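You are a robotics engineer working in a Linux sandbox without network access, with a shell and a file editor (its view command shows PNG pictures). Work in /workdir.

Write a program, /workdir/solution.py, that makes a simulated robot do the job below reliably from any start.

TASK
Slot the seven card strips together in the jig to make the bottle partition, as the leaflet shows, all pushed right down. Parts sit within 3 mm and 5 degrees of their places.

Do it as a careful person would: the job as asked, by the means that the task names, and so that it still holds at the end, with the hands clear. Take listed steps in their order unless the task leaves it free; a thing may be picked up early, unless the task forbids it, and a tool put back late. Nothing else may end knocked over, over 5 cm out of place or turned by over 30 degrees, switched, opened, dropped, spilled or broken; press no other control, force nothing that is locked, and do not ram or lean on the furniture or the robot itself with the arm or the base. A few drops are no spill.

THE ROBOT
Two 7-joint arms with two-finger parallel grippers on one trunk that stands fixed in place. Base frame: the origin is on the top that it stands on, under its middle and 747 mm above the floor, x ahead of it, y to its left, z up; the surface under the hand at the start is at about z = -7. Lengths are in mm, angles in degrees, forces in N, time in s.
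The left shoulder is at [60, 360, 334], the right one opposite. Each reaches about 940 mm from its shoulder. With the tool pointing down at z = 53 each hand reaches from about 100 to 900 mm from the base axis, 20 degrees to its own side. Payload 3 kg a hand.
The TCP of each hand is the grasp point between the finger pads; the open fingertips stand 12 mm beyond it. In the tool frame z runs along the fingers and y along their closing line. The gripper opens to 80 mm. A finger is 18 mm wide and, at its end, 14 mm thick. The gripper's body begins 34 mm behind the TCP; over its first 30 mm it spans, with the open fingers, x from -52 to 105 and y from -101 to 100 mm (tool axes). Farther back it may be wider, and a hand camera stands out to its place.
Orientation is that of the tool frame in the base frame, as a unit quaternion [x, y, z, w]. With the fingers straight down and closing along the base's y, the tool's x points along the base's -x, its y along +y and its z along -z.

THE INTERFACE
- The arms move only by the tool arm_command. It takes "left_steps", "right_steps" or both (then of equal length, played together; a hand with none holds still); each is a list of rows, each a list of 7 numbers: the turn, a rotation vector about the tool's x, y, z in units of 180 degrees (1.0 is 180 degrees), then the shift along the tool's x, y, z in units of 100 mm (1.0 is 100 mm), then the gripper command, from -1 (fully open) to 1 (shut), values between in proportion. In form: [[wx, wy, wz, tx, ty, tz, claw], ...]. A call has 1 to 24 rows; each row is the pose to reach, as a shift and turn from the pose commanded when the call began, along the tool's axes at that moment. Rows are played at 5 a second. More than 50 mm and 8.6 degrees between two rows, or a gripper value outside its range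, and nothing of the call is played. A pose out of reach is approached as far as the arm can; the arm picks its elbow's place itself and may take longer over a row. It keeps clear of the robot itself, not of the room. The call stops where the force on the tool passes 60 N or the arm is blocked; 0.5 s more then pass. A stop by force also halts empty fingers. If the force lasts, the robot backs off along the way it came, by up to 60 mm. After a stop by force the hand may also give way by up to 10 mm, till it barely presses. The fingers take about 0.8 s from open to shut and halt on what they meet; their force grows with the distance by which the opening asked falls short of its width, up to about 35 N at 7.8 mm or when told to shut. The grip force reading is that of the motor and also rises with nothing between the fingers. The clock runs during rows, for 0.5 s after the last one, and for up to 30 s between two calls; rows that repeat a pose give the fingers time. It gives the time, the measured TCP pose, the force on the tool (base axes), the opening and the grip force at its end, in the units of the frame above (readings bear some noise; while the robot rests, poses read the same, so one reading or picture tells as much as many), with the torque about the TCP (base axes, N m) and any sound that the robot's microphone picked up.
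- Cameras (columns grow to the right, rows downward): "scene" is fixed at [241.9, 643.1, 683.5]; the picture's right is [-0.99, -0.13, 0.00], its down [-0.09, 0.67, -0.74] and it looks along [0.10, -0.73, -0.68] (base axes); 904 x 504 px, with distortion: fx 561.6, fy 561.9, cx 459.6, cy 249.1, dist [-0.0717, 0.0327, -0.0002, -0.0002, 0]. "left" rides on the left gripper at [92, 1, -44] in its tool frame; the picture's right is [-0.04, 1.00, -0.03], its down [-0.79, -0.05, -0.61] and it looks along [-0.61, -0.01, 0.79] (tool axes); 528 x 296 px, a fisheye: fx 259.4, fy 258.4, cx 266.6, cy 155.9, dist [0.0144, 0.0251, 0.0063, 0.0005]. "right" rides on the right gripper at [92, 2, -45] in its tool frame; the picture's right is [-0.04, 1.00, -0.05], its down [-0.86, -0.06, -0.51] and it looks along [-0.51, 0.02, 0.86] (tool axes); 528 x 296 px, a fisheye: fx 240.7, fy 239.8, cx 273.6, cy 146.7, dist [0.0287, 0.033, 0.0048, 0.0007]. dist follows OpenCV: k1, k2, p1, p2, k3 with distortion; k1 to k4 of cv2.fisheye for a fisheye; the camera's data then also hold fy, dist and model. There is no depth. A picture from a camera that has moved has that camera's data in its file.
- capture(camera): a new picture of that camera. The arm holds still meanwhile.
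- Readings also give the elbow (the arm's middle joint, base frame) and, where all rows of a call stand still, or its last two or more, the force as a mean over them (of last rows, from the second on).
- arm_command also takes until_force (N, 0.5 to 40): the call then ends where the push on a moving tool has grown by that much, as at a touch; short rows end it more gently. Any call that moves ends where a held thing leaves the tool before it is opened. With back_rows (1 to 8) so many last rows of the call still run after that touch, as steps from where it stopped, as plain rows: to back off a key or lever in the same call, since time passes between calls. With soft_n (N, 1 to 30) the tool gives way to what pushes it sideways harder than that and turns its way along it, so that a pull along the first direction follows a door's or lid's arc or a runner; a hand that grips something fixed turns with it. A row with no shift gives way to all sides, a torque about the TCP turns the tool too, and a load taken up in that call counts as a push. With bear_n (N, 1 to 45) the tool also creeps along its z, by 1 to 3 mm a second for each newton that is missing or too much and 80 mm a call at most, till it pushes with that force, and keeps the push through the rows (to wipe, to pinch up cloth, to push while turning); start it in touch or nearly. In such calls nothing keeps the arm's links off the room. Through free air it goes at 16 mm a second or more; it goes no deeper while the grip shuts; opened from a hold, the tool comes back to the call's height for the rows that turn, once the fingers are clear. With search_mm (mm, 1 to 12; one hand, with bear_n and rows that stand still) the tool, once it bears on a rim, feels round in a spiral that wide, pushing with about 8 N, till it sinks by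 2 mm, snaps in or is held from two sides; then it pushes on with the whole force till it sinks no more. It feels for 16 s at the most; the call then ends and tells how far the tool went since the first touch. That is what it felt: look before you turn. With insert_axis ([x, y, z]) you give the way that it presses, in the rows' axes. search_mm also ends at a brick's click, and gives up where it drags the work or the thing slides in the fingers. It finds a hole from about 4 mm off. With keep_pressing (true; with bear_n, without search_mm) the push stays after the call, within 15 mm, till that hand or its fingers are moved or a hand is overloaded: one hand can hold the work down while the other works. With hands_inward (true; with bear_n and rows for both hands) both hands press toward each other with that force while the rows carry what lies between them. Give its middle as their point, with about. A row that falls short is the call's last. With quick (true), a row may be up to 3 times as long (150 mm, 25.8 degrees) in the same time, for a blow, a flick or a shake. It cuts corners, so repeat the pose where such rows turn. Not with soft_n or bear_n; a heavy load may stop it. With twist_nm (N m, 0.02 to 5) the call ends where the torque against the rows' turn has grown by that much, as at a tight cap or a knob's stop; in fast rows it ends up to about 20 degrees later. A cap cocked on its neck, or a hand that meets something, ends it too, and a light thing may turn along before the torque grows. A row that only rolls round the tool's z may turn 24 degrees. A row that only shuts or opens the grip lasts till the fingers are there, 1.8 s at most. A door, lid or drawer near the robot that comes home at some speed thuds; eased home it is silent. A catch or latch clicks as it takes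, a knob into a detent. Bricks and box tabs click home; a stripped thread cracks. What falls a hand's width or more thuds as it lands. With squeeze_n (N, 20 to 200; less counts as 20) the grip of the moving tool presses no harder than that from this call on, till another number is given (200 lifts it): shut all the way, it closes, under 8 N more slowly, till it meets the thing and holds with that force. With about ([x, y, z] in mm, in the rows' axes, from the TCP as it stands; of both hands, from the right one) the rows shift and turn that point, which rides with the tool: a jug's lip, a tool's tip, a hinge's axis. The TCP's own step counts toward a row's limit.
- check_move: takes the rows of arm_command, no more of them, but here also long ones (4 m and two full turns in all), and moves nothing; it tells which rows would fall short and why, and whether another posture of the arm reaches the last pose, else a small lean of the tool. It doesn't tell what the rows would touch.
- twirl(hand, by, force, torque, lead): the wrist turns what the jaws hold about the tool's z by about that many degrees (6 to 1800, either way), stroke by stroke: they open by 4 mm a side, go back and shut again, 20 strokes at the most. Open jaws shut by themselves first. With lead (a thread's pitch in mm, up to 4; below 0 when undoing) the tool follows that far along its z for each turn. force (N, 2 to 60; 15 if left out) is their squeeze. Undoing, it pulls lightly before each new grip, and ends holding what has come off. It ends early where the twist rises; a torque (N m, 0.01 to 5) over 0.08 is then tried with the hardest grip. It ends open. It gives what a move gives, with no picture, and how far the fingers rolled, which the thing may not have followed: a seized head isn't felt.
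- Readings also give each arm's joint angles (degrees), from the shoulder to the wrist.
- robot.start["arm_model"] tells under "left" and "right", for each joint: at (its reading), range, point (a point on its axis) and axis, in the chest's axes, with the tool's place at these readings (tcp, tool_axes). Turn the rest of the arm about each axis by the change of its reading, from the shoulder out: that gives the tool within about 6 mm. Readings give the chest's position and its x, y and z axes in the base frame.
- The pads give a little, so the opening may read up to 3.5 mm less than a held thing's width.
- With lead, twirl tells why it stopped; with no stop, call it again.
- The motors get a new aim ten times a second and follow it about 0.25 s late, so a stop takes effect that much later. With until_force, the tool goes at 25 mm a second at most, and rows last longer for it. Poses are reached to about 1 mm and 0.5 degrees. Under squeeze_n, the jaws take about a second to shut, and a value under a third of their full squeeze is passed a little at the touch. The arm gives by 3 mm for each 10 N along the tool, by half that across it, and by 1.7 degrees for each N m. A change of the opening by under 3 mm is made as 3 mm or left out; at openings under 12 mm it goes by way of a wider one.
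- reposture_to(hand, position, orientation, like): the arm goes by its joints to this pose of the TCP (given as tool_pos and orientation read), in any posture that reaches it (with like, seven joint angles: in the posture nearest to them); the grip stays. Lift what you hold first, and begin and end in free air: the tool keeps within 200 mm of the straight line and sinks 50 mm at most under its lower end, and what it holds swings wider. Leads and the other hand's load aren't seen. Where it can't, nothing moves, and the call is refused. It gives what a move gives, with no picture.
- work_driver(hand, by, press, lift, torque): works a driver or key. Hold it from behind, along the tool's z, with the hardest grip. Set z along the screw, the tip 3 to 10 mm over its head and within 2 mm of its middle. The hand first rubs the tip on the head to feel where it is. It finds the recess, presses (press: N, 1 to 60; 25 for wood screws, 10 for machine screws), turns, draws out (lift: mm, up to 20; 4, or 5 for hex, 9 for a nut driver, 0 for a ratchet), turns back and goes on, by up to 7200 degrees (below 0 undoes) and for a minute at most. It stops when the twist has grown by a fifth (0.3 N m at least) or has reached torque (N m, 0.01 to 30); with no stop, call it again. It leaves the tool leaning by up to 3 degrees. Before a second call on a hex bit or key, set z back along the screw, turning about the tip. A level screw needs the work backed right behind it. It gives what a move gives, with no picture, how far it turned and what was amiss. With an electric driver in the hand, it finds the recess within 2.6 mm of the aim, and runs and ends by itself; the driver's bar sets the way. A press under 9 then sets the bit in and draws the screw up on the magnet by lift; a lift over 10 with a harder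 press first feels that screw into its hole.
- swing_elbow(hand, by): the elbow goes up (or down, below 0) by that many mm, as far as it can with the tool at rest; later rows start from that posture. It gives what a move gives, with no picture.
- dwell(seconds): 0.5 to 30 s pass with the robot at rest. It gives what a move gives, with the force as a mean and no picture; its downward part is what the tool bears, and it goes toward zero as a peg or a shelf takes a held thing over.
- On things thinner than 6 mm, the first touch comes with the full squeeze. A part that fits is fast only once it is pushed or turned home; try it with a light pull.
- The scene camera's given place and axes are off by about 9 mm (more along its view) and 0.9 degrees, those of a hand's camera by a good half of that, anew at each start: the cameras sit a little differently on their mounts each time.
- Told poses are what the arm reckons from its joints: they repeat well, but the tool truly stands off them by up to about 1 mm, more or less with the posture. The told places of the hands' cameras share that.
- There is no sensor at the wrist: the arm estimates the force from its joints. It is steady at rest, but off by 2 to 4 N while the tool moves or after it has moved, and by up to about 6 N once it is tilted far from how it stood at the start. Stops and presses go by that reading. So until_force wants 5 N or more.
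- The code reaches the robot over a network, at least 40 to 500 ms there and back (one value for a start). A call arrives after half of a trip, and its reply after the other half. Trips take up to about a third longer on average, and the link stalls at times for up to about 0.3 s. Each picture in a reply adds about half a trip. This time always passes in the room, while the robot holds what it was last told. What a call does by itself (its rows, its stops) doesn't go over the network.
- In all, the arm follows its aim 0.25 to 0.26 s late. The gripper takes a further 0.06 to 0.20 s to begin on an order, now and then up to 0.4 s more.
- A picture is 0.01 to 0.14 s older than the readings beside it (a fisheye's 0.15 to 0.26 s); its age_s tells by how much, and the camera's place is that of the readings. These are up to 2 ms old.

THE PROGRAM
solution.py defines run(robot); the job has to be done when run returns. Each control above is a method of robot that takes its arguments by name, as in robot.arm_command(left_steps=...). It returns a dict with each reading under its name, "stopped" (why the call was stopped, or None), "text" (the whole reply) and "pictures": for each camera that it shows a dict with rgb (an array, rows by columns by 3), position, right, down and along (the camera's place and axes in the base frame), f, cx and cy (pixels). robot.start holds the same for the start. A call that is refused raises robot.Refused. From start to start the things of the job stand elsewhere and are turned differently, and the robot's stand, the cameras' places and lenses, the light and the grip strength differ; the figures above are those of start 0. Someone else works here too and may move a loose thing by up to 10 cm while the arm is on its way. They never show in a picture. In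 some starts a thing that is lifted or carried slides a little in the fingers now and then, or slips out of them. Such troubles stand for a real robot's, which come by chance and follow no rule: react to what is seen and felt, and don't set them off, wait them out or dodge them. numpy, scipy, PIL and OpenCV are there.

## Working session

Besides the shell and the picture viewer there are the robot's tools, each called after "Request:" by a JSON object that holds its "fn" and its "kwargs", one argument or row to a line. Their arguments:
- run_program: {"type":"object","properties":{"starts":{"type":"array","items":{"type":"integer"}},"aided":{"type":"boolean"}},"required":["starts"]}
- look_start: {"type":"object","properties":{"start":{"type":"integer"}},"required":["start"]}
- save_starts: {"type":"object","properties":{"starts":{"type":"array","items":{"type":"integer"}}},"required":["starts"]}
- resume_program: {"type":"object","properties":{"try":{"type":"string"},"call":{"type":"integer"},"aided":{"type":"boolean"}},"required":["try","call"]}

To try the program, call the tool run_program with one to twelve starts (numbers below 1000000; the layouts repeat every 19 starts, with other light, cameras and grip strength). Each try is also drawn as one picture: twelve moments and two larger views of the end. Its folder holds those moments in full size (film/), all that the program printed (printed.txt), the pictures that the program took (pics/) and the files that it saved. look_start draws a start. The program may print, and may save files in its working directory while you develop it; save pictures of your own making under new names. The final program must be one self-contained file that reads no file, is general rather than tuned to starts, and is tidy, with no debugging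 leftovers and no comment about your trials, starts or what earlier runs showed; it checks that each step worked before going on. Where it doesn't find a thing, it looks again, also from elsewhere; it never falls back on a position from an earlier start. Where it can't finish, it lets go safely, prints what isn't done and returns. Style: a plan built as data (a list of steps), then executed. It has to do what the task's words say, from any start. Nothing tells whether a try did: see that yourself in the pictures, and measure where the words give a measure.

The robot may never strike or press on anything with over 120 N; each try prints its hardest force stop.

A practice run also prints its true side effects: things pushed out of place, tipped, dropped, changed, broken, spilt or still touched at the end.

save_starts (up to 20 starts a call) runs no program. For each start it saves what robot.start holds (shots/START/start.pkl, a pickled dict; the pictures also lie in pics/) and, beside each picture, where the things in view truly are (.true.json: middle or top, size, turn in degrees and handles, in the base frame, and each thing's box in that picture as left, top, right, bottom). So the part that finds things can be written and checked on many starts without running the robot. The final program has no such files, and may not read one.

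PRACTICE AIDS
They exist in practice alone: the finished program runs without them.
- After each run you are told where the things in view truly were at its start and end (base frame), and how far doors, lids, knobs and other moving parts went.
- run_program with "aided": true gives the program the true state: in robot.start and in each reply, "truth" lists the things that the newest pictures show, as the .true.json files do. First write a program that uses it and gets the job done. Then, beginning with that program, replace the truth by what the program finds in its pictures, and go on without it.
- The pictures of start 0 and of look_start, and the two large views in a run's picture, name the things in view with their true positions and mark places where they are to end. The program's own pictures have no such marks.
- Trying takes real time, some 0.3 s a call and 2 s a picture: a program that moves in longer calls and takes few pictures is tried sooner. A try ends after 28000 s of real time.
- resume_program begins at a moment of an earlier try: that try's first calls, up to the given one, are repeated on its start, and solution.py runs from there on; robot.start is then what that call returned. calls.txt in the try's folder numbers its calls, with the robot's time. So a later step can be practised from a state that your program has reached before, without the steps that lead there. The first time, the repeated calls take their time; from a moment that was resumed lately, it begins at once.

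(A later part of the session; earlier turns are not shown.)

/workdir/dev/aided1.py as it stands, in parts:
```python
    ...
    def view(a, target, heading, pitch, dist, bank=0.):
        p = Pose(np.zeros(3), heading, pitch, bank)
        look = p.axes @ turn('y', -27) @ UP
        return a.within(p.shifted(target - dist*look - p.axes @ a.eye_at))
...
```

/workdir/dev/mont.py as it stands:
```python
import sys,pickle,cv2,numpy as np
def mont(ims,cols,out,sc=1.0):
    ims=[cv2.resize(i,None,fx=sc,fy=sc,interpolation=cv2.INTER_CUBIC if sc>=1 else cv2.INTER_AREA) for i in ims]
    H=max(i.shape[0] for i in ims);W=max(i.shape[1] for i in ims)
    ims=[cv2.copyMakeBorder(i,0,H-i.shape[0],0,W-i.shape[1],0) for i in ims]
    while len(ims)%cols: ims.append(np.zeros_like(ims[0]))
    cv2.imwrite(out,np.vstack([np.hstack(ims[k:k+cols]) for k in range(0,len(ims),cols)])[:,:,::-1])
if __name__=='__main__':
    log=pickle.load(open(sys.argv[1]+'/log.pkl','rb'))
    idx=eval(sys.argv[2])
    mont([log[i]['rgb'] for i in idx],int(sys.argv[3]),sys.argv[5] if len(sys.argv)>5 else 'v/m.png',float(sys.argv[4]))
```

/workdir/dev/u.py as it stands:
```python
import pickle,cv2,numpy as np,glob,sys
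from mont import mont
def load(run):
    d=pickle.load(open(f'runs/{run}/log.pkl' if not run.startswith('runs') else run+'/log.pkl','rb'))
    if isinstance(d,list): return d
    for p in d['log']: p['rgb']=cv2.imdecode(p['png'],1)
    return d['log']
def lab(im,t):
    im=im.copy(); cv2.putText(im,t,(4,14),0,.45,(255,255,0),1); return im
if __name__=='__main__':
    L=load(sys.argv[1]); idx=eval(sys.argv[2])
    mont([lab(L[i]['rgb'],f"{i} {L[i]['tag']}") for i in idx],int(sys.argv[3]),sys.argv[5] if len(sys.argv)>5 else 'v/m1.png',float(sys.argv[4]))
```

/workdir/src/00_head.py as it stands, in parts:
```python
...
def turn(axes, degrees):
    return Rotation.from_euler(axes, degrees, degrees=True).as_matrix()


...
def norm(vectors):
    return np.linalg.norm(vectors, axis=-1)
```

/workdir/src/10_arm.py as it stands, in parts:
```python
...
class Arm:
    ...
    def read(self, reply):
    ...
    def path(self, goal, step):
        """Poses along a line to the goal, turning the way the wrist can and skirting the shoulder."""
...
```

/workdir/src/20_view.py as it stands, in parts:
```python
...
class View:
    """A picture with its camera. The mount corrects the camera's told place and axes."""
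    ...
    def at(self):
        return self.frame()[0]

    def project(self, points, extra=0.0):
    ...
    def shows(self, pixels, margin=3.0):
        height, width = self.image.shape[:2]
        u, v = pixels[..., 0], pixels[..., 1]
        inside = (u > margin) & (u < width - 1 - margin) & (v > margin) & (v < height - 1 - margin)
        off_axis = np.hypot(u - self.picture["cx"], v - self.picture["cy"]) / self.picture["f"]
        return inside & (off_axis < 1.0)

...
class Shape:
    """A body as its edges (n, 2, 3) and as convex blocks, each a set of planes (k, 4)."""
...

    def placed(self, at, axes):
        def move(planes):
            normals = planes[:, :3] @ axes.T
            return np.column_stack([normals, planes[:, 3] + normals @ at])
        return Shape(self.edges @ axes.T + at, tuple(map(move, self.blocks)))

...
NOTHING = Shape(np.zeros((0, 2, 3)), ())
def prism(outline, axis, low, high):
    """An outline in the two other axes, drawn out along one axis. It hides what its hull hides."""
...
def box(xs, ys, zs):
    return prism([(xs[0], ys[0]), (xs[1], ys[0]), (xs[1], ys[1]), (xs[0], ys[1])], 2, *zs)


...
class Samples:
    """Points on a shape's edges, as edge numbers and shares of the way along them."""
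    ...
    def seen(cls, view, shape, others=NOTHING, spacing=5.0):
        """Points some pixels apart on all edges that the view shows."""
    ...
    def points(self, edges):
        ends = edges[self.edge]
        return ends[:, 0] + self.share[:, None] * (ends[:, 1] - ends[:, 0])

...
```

View /workdir/v/m1.png

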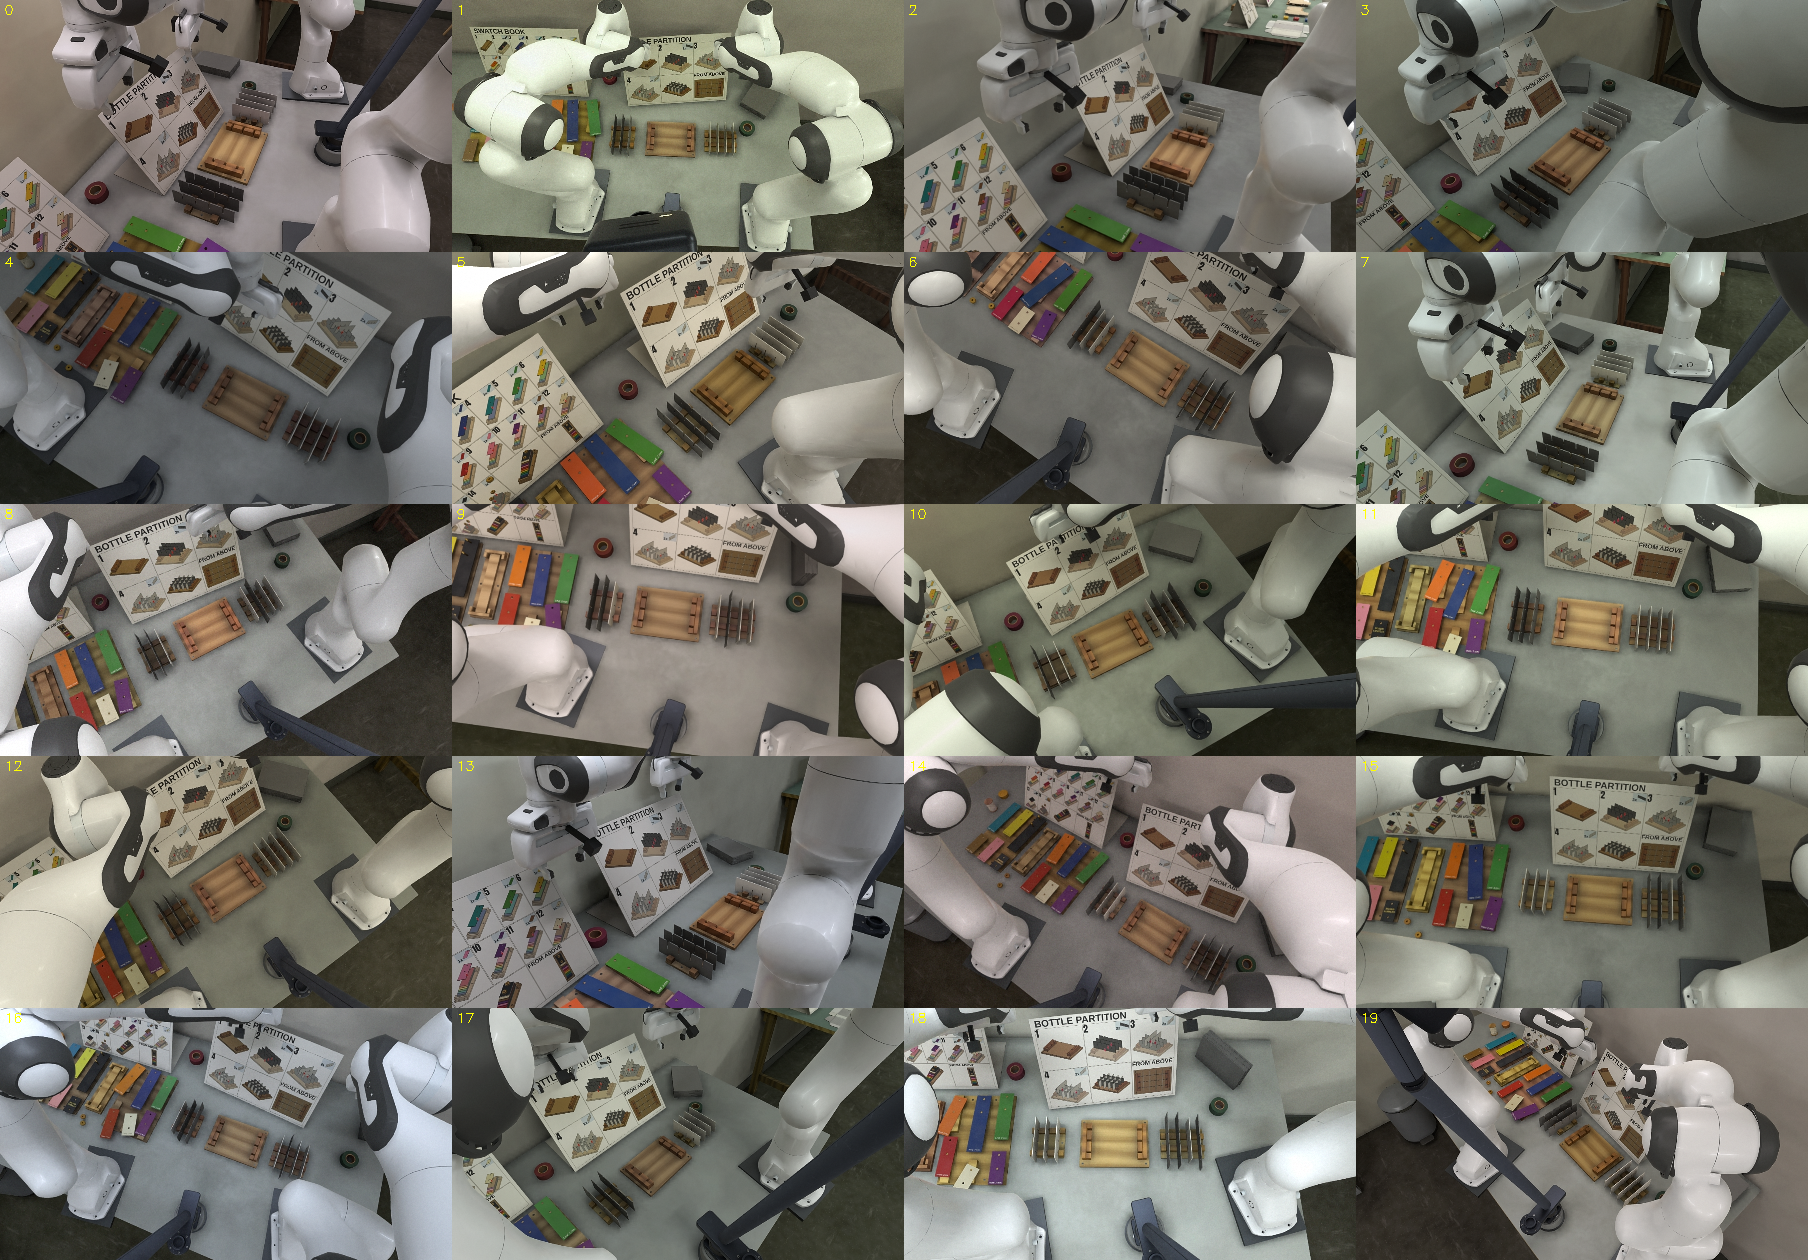

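Request:
{"fn": "save_starts", "kwargs": {
  "starts": [20,21,22,23,24,25,26,27,28,29,30,31,32,33,34,35,36,37,38,39]
}}

```text
shots/20: start.pkl, pics/000_scene.true.json, pics/000_right.true.json, pics/000_left.true.json
shots/21: start.pkl, 
shots/22: start.pkl, pics/000_scene.true.json, pics/000_right.true.json, pics/000_left.true.json
shots/23: start.pkl, pics/000_scene.true.json, pics/000_right.true.json, pics/000_left.true.json
shots/24: start.pkl, pics/000_scene.true.json, pics/000_right.true.json, pics/000_left.true.json
shots/25: start.pkl, 
shots/26: start.pkl, pics/000_scene.true.json, pics/000_right.true.json, pics/000_left.true.json
shots/27: start.pkl, pics/000_scene.true.json, pics/000_right.true.json, pics/000_left.true.json
shots/28: start.pkl, pics/000_scene.true.json, pics/000_right.true.json, pics/000_left.true.json
shots/29: start.pkl, pics/000_scene.true.json, pics/000_right.true.json, pics/000_left.true.json
shots/30: start.pkl, 
shots/31: start.pkl, pics/000_scene.true.json, pics/000_right.true.json, pics/000_left.true.json
shots/32: start.pkl, 
shots/33: start.pkl, 
shots/34: start.pkl, pics/000_scene.true.json, pics/000_right.true.json, pics/000_left.true.json
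shots/35: start.pkl, pics/000_scene.true.json, pics/000_right.true.json, pics/000_left.true.json
shots/36: start.pkl, 
shots/37: start.pkl, pics/000_scene.true.json, pics/000_right.true.json, pics/000_left.true.json
shots/38: start.pkl, pics/000_scene.true.json, pics/000_right.true.json, pics/000_left.true.json
shots/39: start.pkl, pics/000_scene.true.json, pics/000_right.true.json, pics/000_left.true.json
```

```bash
cd /workdir && python3 -c "
import json
d=json.load(open('shots/0/pics/000_scene.true.json')); d=d if isinstance(d,list) else d.get('things',d)
print([t for t in d if 'leaf' in t['name']][0]); print([t for t in d if 'strip' in t['name']][0])"
```

```text
{'name': 'leaflet', 'centre': [516.0, 14.0, 118.0], 'size': [395.0, 181.0, 250.0], 'yaw': -107.0, 'tilt': 0, 'foot_top_z': [-7.0, 243.0], 'box': [194, 96, 448, 392]}
{'name': 'long strip', 'centre': [367.0, 263.0, 29.0], 'size': [174.0, 2.0, 56.0], 'yaw': -14.0, 'tilt': 0, 'foot_top_z': [1.0, 57.0], 'box': [343, 378, 469, 445]}
```

```bash
cd /workdir && cat > src/30_parts.py <<'E'

# ---------------------------------------------------------------- the parts, in mm at nominal size

PITCH, HEIGHT, CARD = 38.0, 56.0, 2.0
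LENGTH = {"long": 174.0, "short": 136.0}
SLOTS = {"long": (-57.0, -19.0, 19.0, 57.0), "short": (-38.0, 0.0, 38.0)}
PLATE = np.array([79.6, 109.8])          # half the jig's width and length
PLATE_THICKNESS, WALL_HEIGHT = 12.0, 24.3
RACK_FLOOR = -4.0                        # against the jig's floor


def jig_shape():
    """The jig: a plate with a wall and a comb at each end. The long strips run along its y."""
    shape = box((-PLATE[0], PLATE[0]), (-PLATE[1], PLATE[1]), (-PLATE_THICKNESS, 0.0))
    wall = np.array([(87.5, 0), (101, 0), (101, WALL_HEIGHT), (89.9, WALL_HEIGHT), (87.5, 20.2)])
    teeth = (np.array([(1.4, 0), (36.6, 0), (36.6, 16.2), (34.2, 20.2), (3.8, 20.2), (1.4, 16.2)]),
             np.array([(39.4, 0), (57.9, 0), (57.9, 20.2), (41.8, 20.2), (39.4, 16.2)]))
    for end in (1, -1):
        shape += prism(wall * [end, 1], 0, -57.9, 57.9)
        for tooth, side in itertools.product(teeth, (1, -1)):
            shape += prism(tooth * [side, 1], 1, 73.0 * end, 87.5 * end)
    return shape


def strip_shape(kind):
    """An upright strip about its middle: x along it, y through it."""
    half, top = LENGTH[kind] / 2, HEIGHT / 2
    notch = [(-4.6, top), (-1.3, top - 5), (-1.3, 0), (1.3, 0), (1.3, top - 5), (4.6, top)]
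    outline = [(-half, top), *[(slot + x, z) for slot in SLOTS[kind] for x, z in notch],
               (half, top), (half, -top), (-half, -top)]
    return prism(np.array(outline) * [1, 1 if kind == "long" else -1], 1, -CARD / 2, CARD / 2)


JIG_SHAPE = jig_shape()
STRIP_SHAPES = {kind: strip_shape(kind) for kind in LENGTH}


@dataclass(frozen=True)
class Jig:
    """Where the jig is: the middle of its floor, its turn, and the size of all parts against nominal."""
    at: np.ndarray
    yaw: float
    scale: float

    @property
    def axes(self):
        return turn("z", self.yaw)

    def point(self, local):
        return self.at + self.scale * np.asarray(local, float) @ self.axes.T

    def local(self, point):
        return (point - self.at) @ self.axes / self.scale

    def place(self, shape):
        return shape.placed(self.at, self.axes, self.scale)


@dataclass(frozen=True, eq=False)
class Strip:
    """A strip in the jig's frame: its middle, its turn, its slope along it and its lean across it."""
    kind: str
    at: np.ndarray
    yaw: float = 0.0
    slope: float = 0.0
    lean: float = 0.0

    @property
    def axes(self):
        return turn("ZYX", [self.yaw, self.slope, self.lean])

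    @property
    def values(self):
        return np.array([*self.at, self.yaw, self.slope, self.lean])

    def with_values(self, values):
        return Strip(self.kind, np.array(values[:3]), *values[3:])

    def point(self, own):
        return self.at + np.asarray(own, float) @ self.axes.T

    @property
    def shape(self):
        return STRIP_SHAPES[self.kind].placed(self.at, self.axes)
E
python3 - <<'E'
s=open('/workdir/src/20_view.py').read()
s=s.replace('''    def placed(self, at, axes):
        def move(planes):
            normals = planes[:, :3] @ axes.T
            return np.column_stack([normals, planes[:, 3] + normals @ at])
        return Shape(self.edges @ axes.T + at, tuple(map(move, self.blocks)))''','''    def placed(self, at, axes, scale=1.0):
        def move(planes):
            normals = planes[:, :3] @ axes.T
            return np.column_stack([normals, scale * planes[:, 3] + normals @ at])
        return Shape(scale * self.edges @ axes.T + at, tuple(map(move, self.blocks)))''')
open('/workdir/src/20_view.py','w').write(s)
E
cat > src/40_jig.py <<'E'


# ---------------------------------------------------------------- finding the jig

def spot_jig(view, middle, reach, cell, scales=(0.97,)):
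    """The best wood-coloured rectangle of the jig's size on the table about a point: its worth and the jig."""
    steps = np.arange(-reach, reach + 1.0, cell)
    ground = middle + np.stack([*np.meshgrid(steps, steps, indexing="ij"), np.zeros((len(steps),) * 2)], -1)
    pixels = view.project(ground)
    shown = view.shows(pixels)
    if shown.mean() < 0.02:
        return 0.0, None
    colours = view.colours(pixels) + 4.0
    tints = colours / colours.sum(-1, keepdims=True)
    red, green, blue = np.moveaxis(tints / np.median(tints[shown], 0), -1, 0)
    hue = (green - blue) / np.maximum(red - blue, 1e-3)
    wood = np.clip((red - blue) / (red + blue) / 0.1 - 0.8, 0.0, 1.0) * (hue > 0.15) * (hue < 1.0) * shown
    near = np.arange(-(170 // cell), 170 // cell + 1) * cell
    window = np.stack(np.meshgrid(near, near, indexing="ij"), -1)
    best = 0.0, None
    for scale, yaw in itertools.product(scales, np.arange(-90.0, 90.0, 2.0)):
        outside = (np.abs(window @ turn("z", yaw)[:2, :2]) - scale * PLATE).max(-1)
        plate, rim = outside < 0.0, (outside >= 0.0) & (outside < 25.0)
        worth = cv2.filter2D(wood, -1, plate / plate.sum() - rim / rim.sum(), borderType=cv2.BORDER_CONSTANT)
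        if worth.max() > best[0]:
            best = worth.max(), Jig(ground[np.unravel_index(worth.argmax(), worth.shape)], yaw, scale)
    return best
E
cat > dev/lib.py <<'E'
import sys,glob,json,re,time; sys.path.insert(0,'dev')
for f in sorted(glob.glob('src/*.py')): exec(compile(open(f).read(),f,'exec'))
from u import *
np.set_printoptions(suppress=True,linewidth=200,precision=2)
def start(n): return pickle.load(open(f'shots/{n}/start.pkl','rb'))
def truth(n):
    o={}
    for f in glob.glob(f'shots/{n}/pics/*.true.json'):
        d=json.load(open(f)); d=d if isinstance(d,list) else d.get('things',d)
        for t in d: o[tuple(t['centre'])]=t
    return list(o.values())
def true_jig(T):
    T=[t for t in T if 'strip' in t['name']]
    if len(T)!=7: return None
    C=np.array([t['centre'] for t in T]); yaw=np.median([(t['yaw']+90)%180-90 for t in T]); M=turn('z',yaw)
    q=C@M; q=q[np.argsort(q[:,1])]
    s=np.mean([t['size'][0]/(174 if 'long' in t['name'] else 136) for t in T])
    return Jig(M@[(np.median(q[:4,0])+np.median(q[4:,0]))/2,(q[:4,1].sum()+205*4+q[4:,1].sum()-600)/7,q[:,2].mean()-24*s],yaw,s)
def draw(view,shape,others=NOTHING,sc=2,col=(0,255,0),im=None,spacing=3):
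    if im is None: im=cv2.resize((255*(view.image/255)**.75).astype(np.uint8),None,fx=sc,fy=sc,interpolation=cv2.INTER_CUBIC)
    s=Samples.seen(view,shape,others,spacing)
    for u,v in (view.project(s.points(shape.edges))+.5)*sc-.5: im[int(round(v)),int(round(u))]=col
    return im
E
python3 - <<'E'
exec(open('/workdir/dev/lib.py').read())
for n in range(40):
    S=start(n); T=truth(n); t0=time.time()
    w,j=spot_jig(View(S['pictures']['scene']),np.array([350,0,5.]),700,6)
    tj=true_jig(T) if T else None
    o=f'{n} {w:.2f} {j.at[:2]} {j.yaw} t{time.time()-t0:.1f}'
    if tj:
        o+=f' err {(j.at-tj.at)} {j.yaw-tj.yaw} s{tj.scale:.2f}'
        lf=min([t for t in T if 'leaf' in t['name']],key=lambda t:norm(t['centre']-tj.at))
        c=tj.axes.T@(lf['centre']-tj.at); o+=f" leaf front {c[0]-lf['size'][1]/2:.0f} y{c[1]:.0f} yaw {(lf['yaw']-tj.yaw)%180-90:.0f} {lf['size']}"
        Q=np.array([tj.axes.T@(t['centre']-tj.at) for t in T if 'strip' in t['name']]); Q=Q[np.argsort(Q[:,1])]
        o+=f" X{Q[:,0].round().astype(int)} tilt{max(t['tilt'] for t in T if 'strip' in t['name'])} gap{Q[4:,1].mean()-Q[:4,1].mean():.0f}"
    print(o)
E
```

```text
0 0.72 [310.  38.] -14.0 t0.2 err [-1.11  2.06  0.  ] 0.0 s1.00 leaf front 114 y28 yaw -3 [395.0, 181.0, 250.0] X[ 1  0  0  0  0  0 -1] tilt0 gap405
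1 0.93 [298.  44.] 0.0 t0.2 err [-14.29  11.21   0.28] -3.0 s0.93 leaf front 167 y-9 yaw 7 [425.0, 195.0, 269.0] X[ 1  0  1  0  0  3 -1] tilt0 gap405
2 0.80 [346. 104.] 6.0 t0.2
3 0.77 [376.  80.] -2.0 t0.2 err [12.99 -0.25 -5.16] 1.0 s0.99 leaf front 183 y1 yaw 0 [432.0, 198.0, 273.0] X[ 0  1  1  0 -1  0  0] tilt0 gap405
4 0.91 [ 370. -106.] 6.0 t0.2 err [10.57 -6.98 -3.24] 1.0 s0.95 leaf front 160 y-8 yaw -9 [425.0, 195.0, 268.0] X[  1 -20   0   0   0   0   0] tilt0 gap405
5 0.78 [ 340. -412.] 14.0 t0.2 err [-16.28 -18.2    0.84] 1.0 s0.99 leaf front 128 y-70 yaw -2 [440.0, 202.0, 278.0] X[ 1  1  0  1 -1 -7 -1] tilt0 gap405
6 0.93 [ 292. -124.] -14.0 t0.2
7 0.85 [316. -22.] -8.0 t0.2 err [10.12  0.56 -3.92] 0.0 s0.96 leaf front 163 y29 yaw -2 [411.0, 189.0, 260.0] X[-2 -1 -2 -1  1  1 12] tilt0 gap405
8 0.94 [328. -22.] -8.0 t0.2 err [21.77 10.   -6.08] 0.0 s0.96 leaf front 123 y8 yaw -3 [438.0, 201.0, 277.0] X[ 1  2  1  1 -1 -1 -2] tilt0 gap405
9 0.95 [316. 122.] 12.0 t0.2 err [-0.83  6.81 -4.54] 0.0 s0.98 leaf front 144 y-72 yaw -1 [418.0, 192.0, 264.0] X[-1 -1 -1 -1  1  1  2] tilt0 gap405
10 0.89 [262.  20.] -12.0 t0.2 err [-18.44  -4.24   0.  ] -2.0 s1.00 leaf front 141 y-18 yaw 9 [400.0, 183.0, 253.0] X[0 0 0 0 0 0 0] tilt0 gap405
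11 0.95 [316.  50.] 6.0 t0.2
12 0.87 [292.   8.] 2.0 t0.2 err [-15.25   6.71  -7.  ] 2.0 s1.00 leaf front 155 y-59 yaw 5 [437.0, 201.0, 276.0] X[ 2  2  1  1 -1 -1 -1] tilt0 gap405
13 0.81 [292.  32.] -6.0 t0.2 err [10.16 -6.49 -1.62] 1.0 s0.93 leaf front 180 y9 yaw 2 [446.0, 204.0, 281.0] X[0 0 0 0 0 9 0] tilt0 gap405
14 0.94 [ 274. -124.] -8.0 t0.2
15 0.95 [334.   8.] -2.0 t0.2 err [ 2.56 14.71  1.46] -1.0 s0.98 leaf front 111 y-46 yaw 0 [419.0, 192.0, 265.0] X[ 2  1  1  1 -1 -1 -2] tilt0 gap405
16 0.91 [ 316. -106.] -10.0 t0.2 err [ 16.67 -11.11  -4.72] -2.0 s0.93 leaf front 161 y-16 yaw -6 [437.0, 201.0, 276.0] X[-1 -1 -1  0  0  1  1] tilt0 gap405
17 0.92 [352. -28.] 10.0 t0.2
18 0.93 [292.  32.] -12.0 t0.2 err [19.72  7.13  3.44] 1.0 s0.94 leaf front 138 y19 yaw 8 [405.0, 186.0, 256.0] X[-6  1  0  0  0  0  0] tilt5 gap405
19 0.83 [304.  50.] -14.0 t0.2 err [-7.11 14.06  0.  ] 0.0 s1.00 leaf front 114 y28 yaw -3 [395.0, 181.0, 250.0] X[ 1  0  0  0  0  0 -1] tilt0 gap405
20 0.90 [298.  26.] 4.0 t0.2 err [-14.29  -6.79   0.28] 1.0 s0.93 leaf front 167 y-9 yaw 7 [425.0, 195.0, 269.0] X[ 1  0  1  0  0  3 -1] tilt0 gap405
21 0.93 [352. 116.] 6.0 t0.2
22 0.71 [364.  74.] -2.0 t0.2 err [ 0.99 -6.25 -5.16] 1.0 s0.99 leaf front 183 y1 yaw 0 [432.0, 198.0, 273.0] X[ 0  1  1  0 -1  0  0] tilt0 gap405
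23 0.92 [364. -94.] 6.0 t0.2 err [ 4.57  5.02 -3.24] 1.0 s0.95 leaf front 160 y-8 yaw -9 [425.0, 195.0, 268.0] X[  1 -20   0   0   0   0   0] tilt0 gap405
24 0.80 [ 364. -394.] 14.0 t0.2 err [ 7.91 -0.33  0.84] 1.0 s0.99 leaf front 128 y-71 yaw -2 [440.0, 202.0, 278.0] X[ 2  1  1  0 -1 -6 -1] tilt0 gap405
25 0.82 [ 304. -124.] -14.0 t0.2
26 0.78 [304. -46.] -10.0 t0.2 err [ -1.86 -23.3   -3.92] -2.0 s0.96 leaf front 163 y29 yaw -2 [411.0, 189.0, 260.0] X[-2 -1 -2 -1  1  1 12] tilt4 gap404
27 0.95 [280. -34.] -8.0 t0.2 err [-26.23  -2.    -6.08] 0.0 s0.96 leaf front 123 y8 yaw -3 [438.0, 201.0, 277.0] X[ 1  2  1  1 -1 -1 -2] tilt0 gap405
28 0.77 [334. 122.] 12.0 t0.2 err [17.23  6.97 -4.54] 0.0 s0.98 leaf front 144 y-71 yaw -1 [418.0, 192.0, 264.0] X[-1 -1 -1 -1  1  1  2] tilt0 gap405
29 0.90 [274.  20.] -10.0 t0.2 err [-6.46 -4.38  0.  ] 0.0 s1.00 leaf front 141 y-18 yaw 9 [400.0, 183.0, 253.0] X[0 0 0 0 0 0 0] tilt0 gap405
30 0.79 [310.  74.] 6.0 t0.2
31 0.73 [328.   2.] 0.0 t0.2 err [20.75  0.29 -7.  ] 0.0 s1.00 leaf front 155 y-60 yaw 5 [437.0, 201.0, 276.0] X[ 2  2  1  1 -1 -1 -1] tilt0 gap405
32 0.74 [292.  32.] 0.0 t0.2
33 0.82 [ 268. -106.] -8.0 t0.2
34 0.55 [346. -34.] 0.0 t0.2 err [ 14.56 -27.29   1.46] 1.0 s0.98 leaf front 111 y-46 yaw 0 [419.0, 192.0, 265.0] X[ 2  1  1  1 -1 -1 -2] tilt0 gap405
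35 0.83 [ 304. -100.] -10.0 t0.2 err [ 4.67 -5.11 -4.72] -2.0 s0.93 leaf front 161 y-16 yaw -6 [437.0, 201.0, 276.0] X[-1 -1 -1  0  0  1  1] tilt0 gap405
36 0.91 [358. -46.] 10.0 t0.2
37 0.92 [274.  14.] -14.0 t0.2 err [  1.68 -11.04   3.44] -1.0 s0.94 leaf front 138 y19 yaw 8 [405.0, 186.0, 256.0] X[-5  1  0  0  0  0  0] tilt5 gap405
38 0.72 [328.  32.] -14.0 t0.2 err [16.89 -3.94  0.  ] 0.0 s1.00 leaf front 114 y28 yaw -3 [395.0, 181.0, 250.0] X[ 1  0  0  0  0  0 -1] tilt0 gap405
39 0.80 [322.  20.] 0.0 t0.2 err [  9.71 -12.79   0.28] -3.0 s0.93 leaf front 167 y-9 yaw 7 [425.0, 195.0, 269.0] X[ 1  0  1  0  0  3 -1] tilt0 gap405
```

```bash
cd /workdir && python3 dev/u.py 007_start5 "[14,15,16,17,18,19,20,21,27,28,29,30,31,33,35,36,37,38,39,41]" 4 0.95; python3 dev/u.py 007_start18 "[17,18,20,22,23,25,27,28,30,32,33,35,37,38,39,40,41,43,55,56]" 4 0.95 v/m2.png
```

```text
(no output)
```

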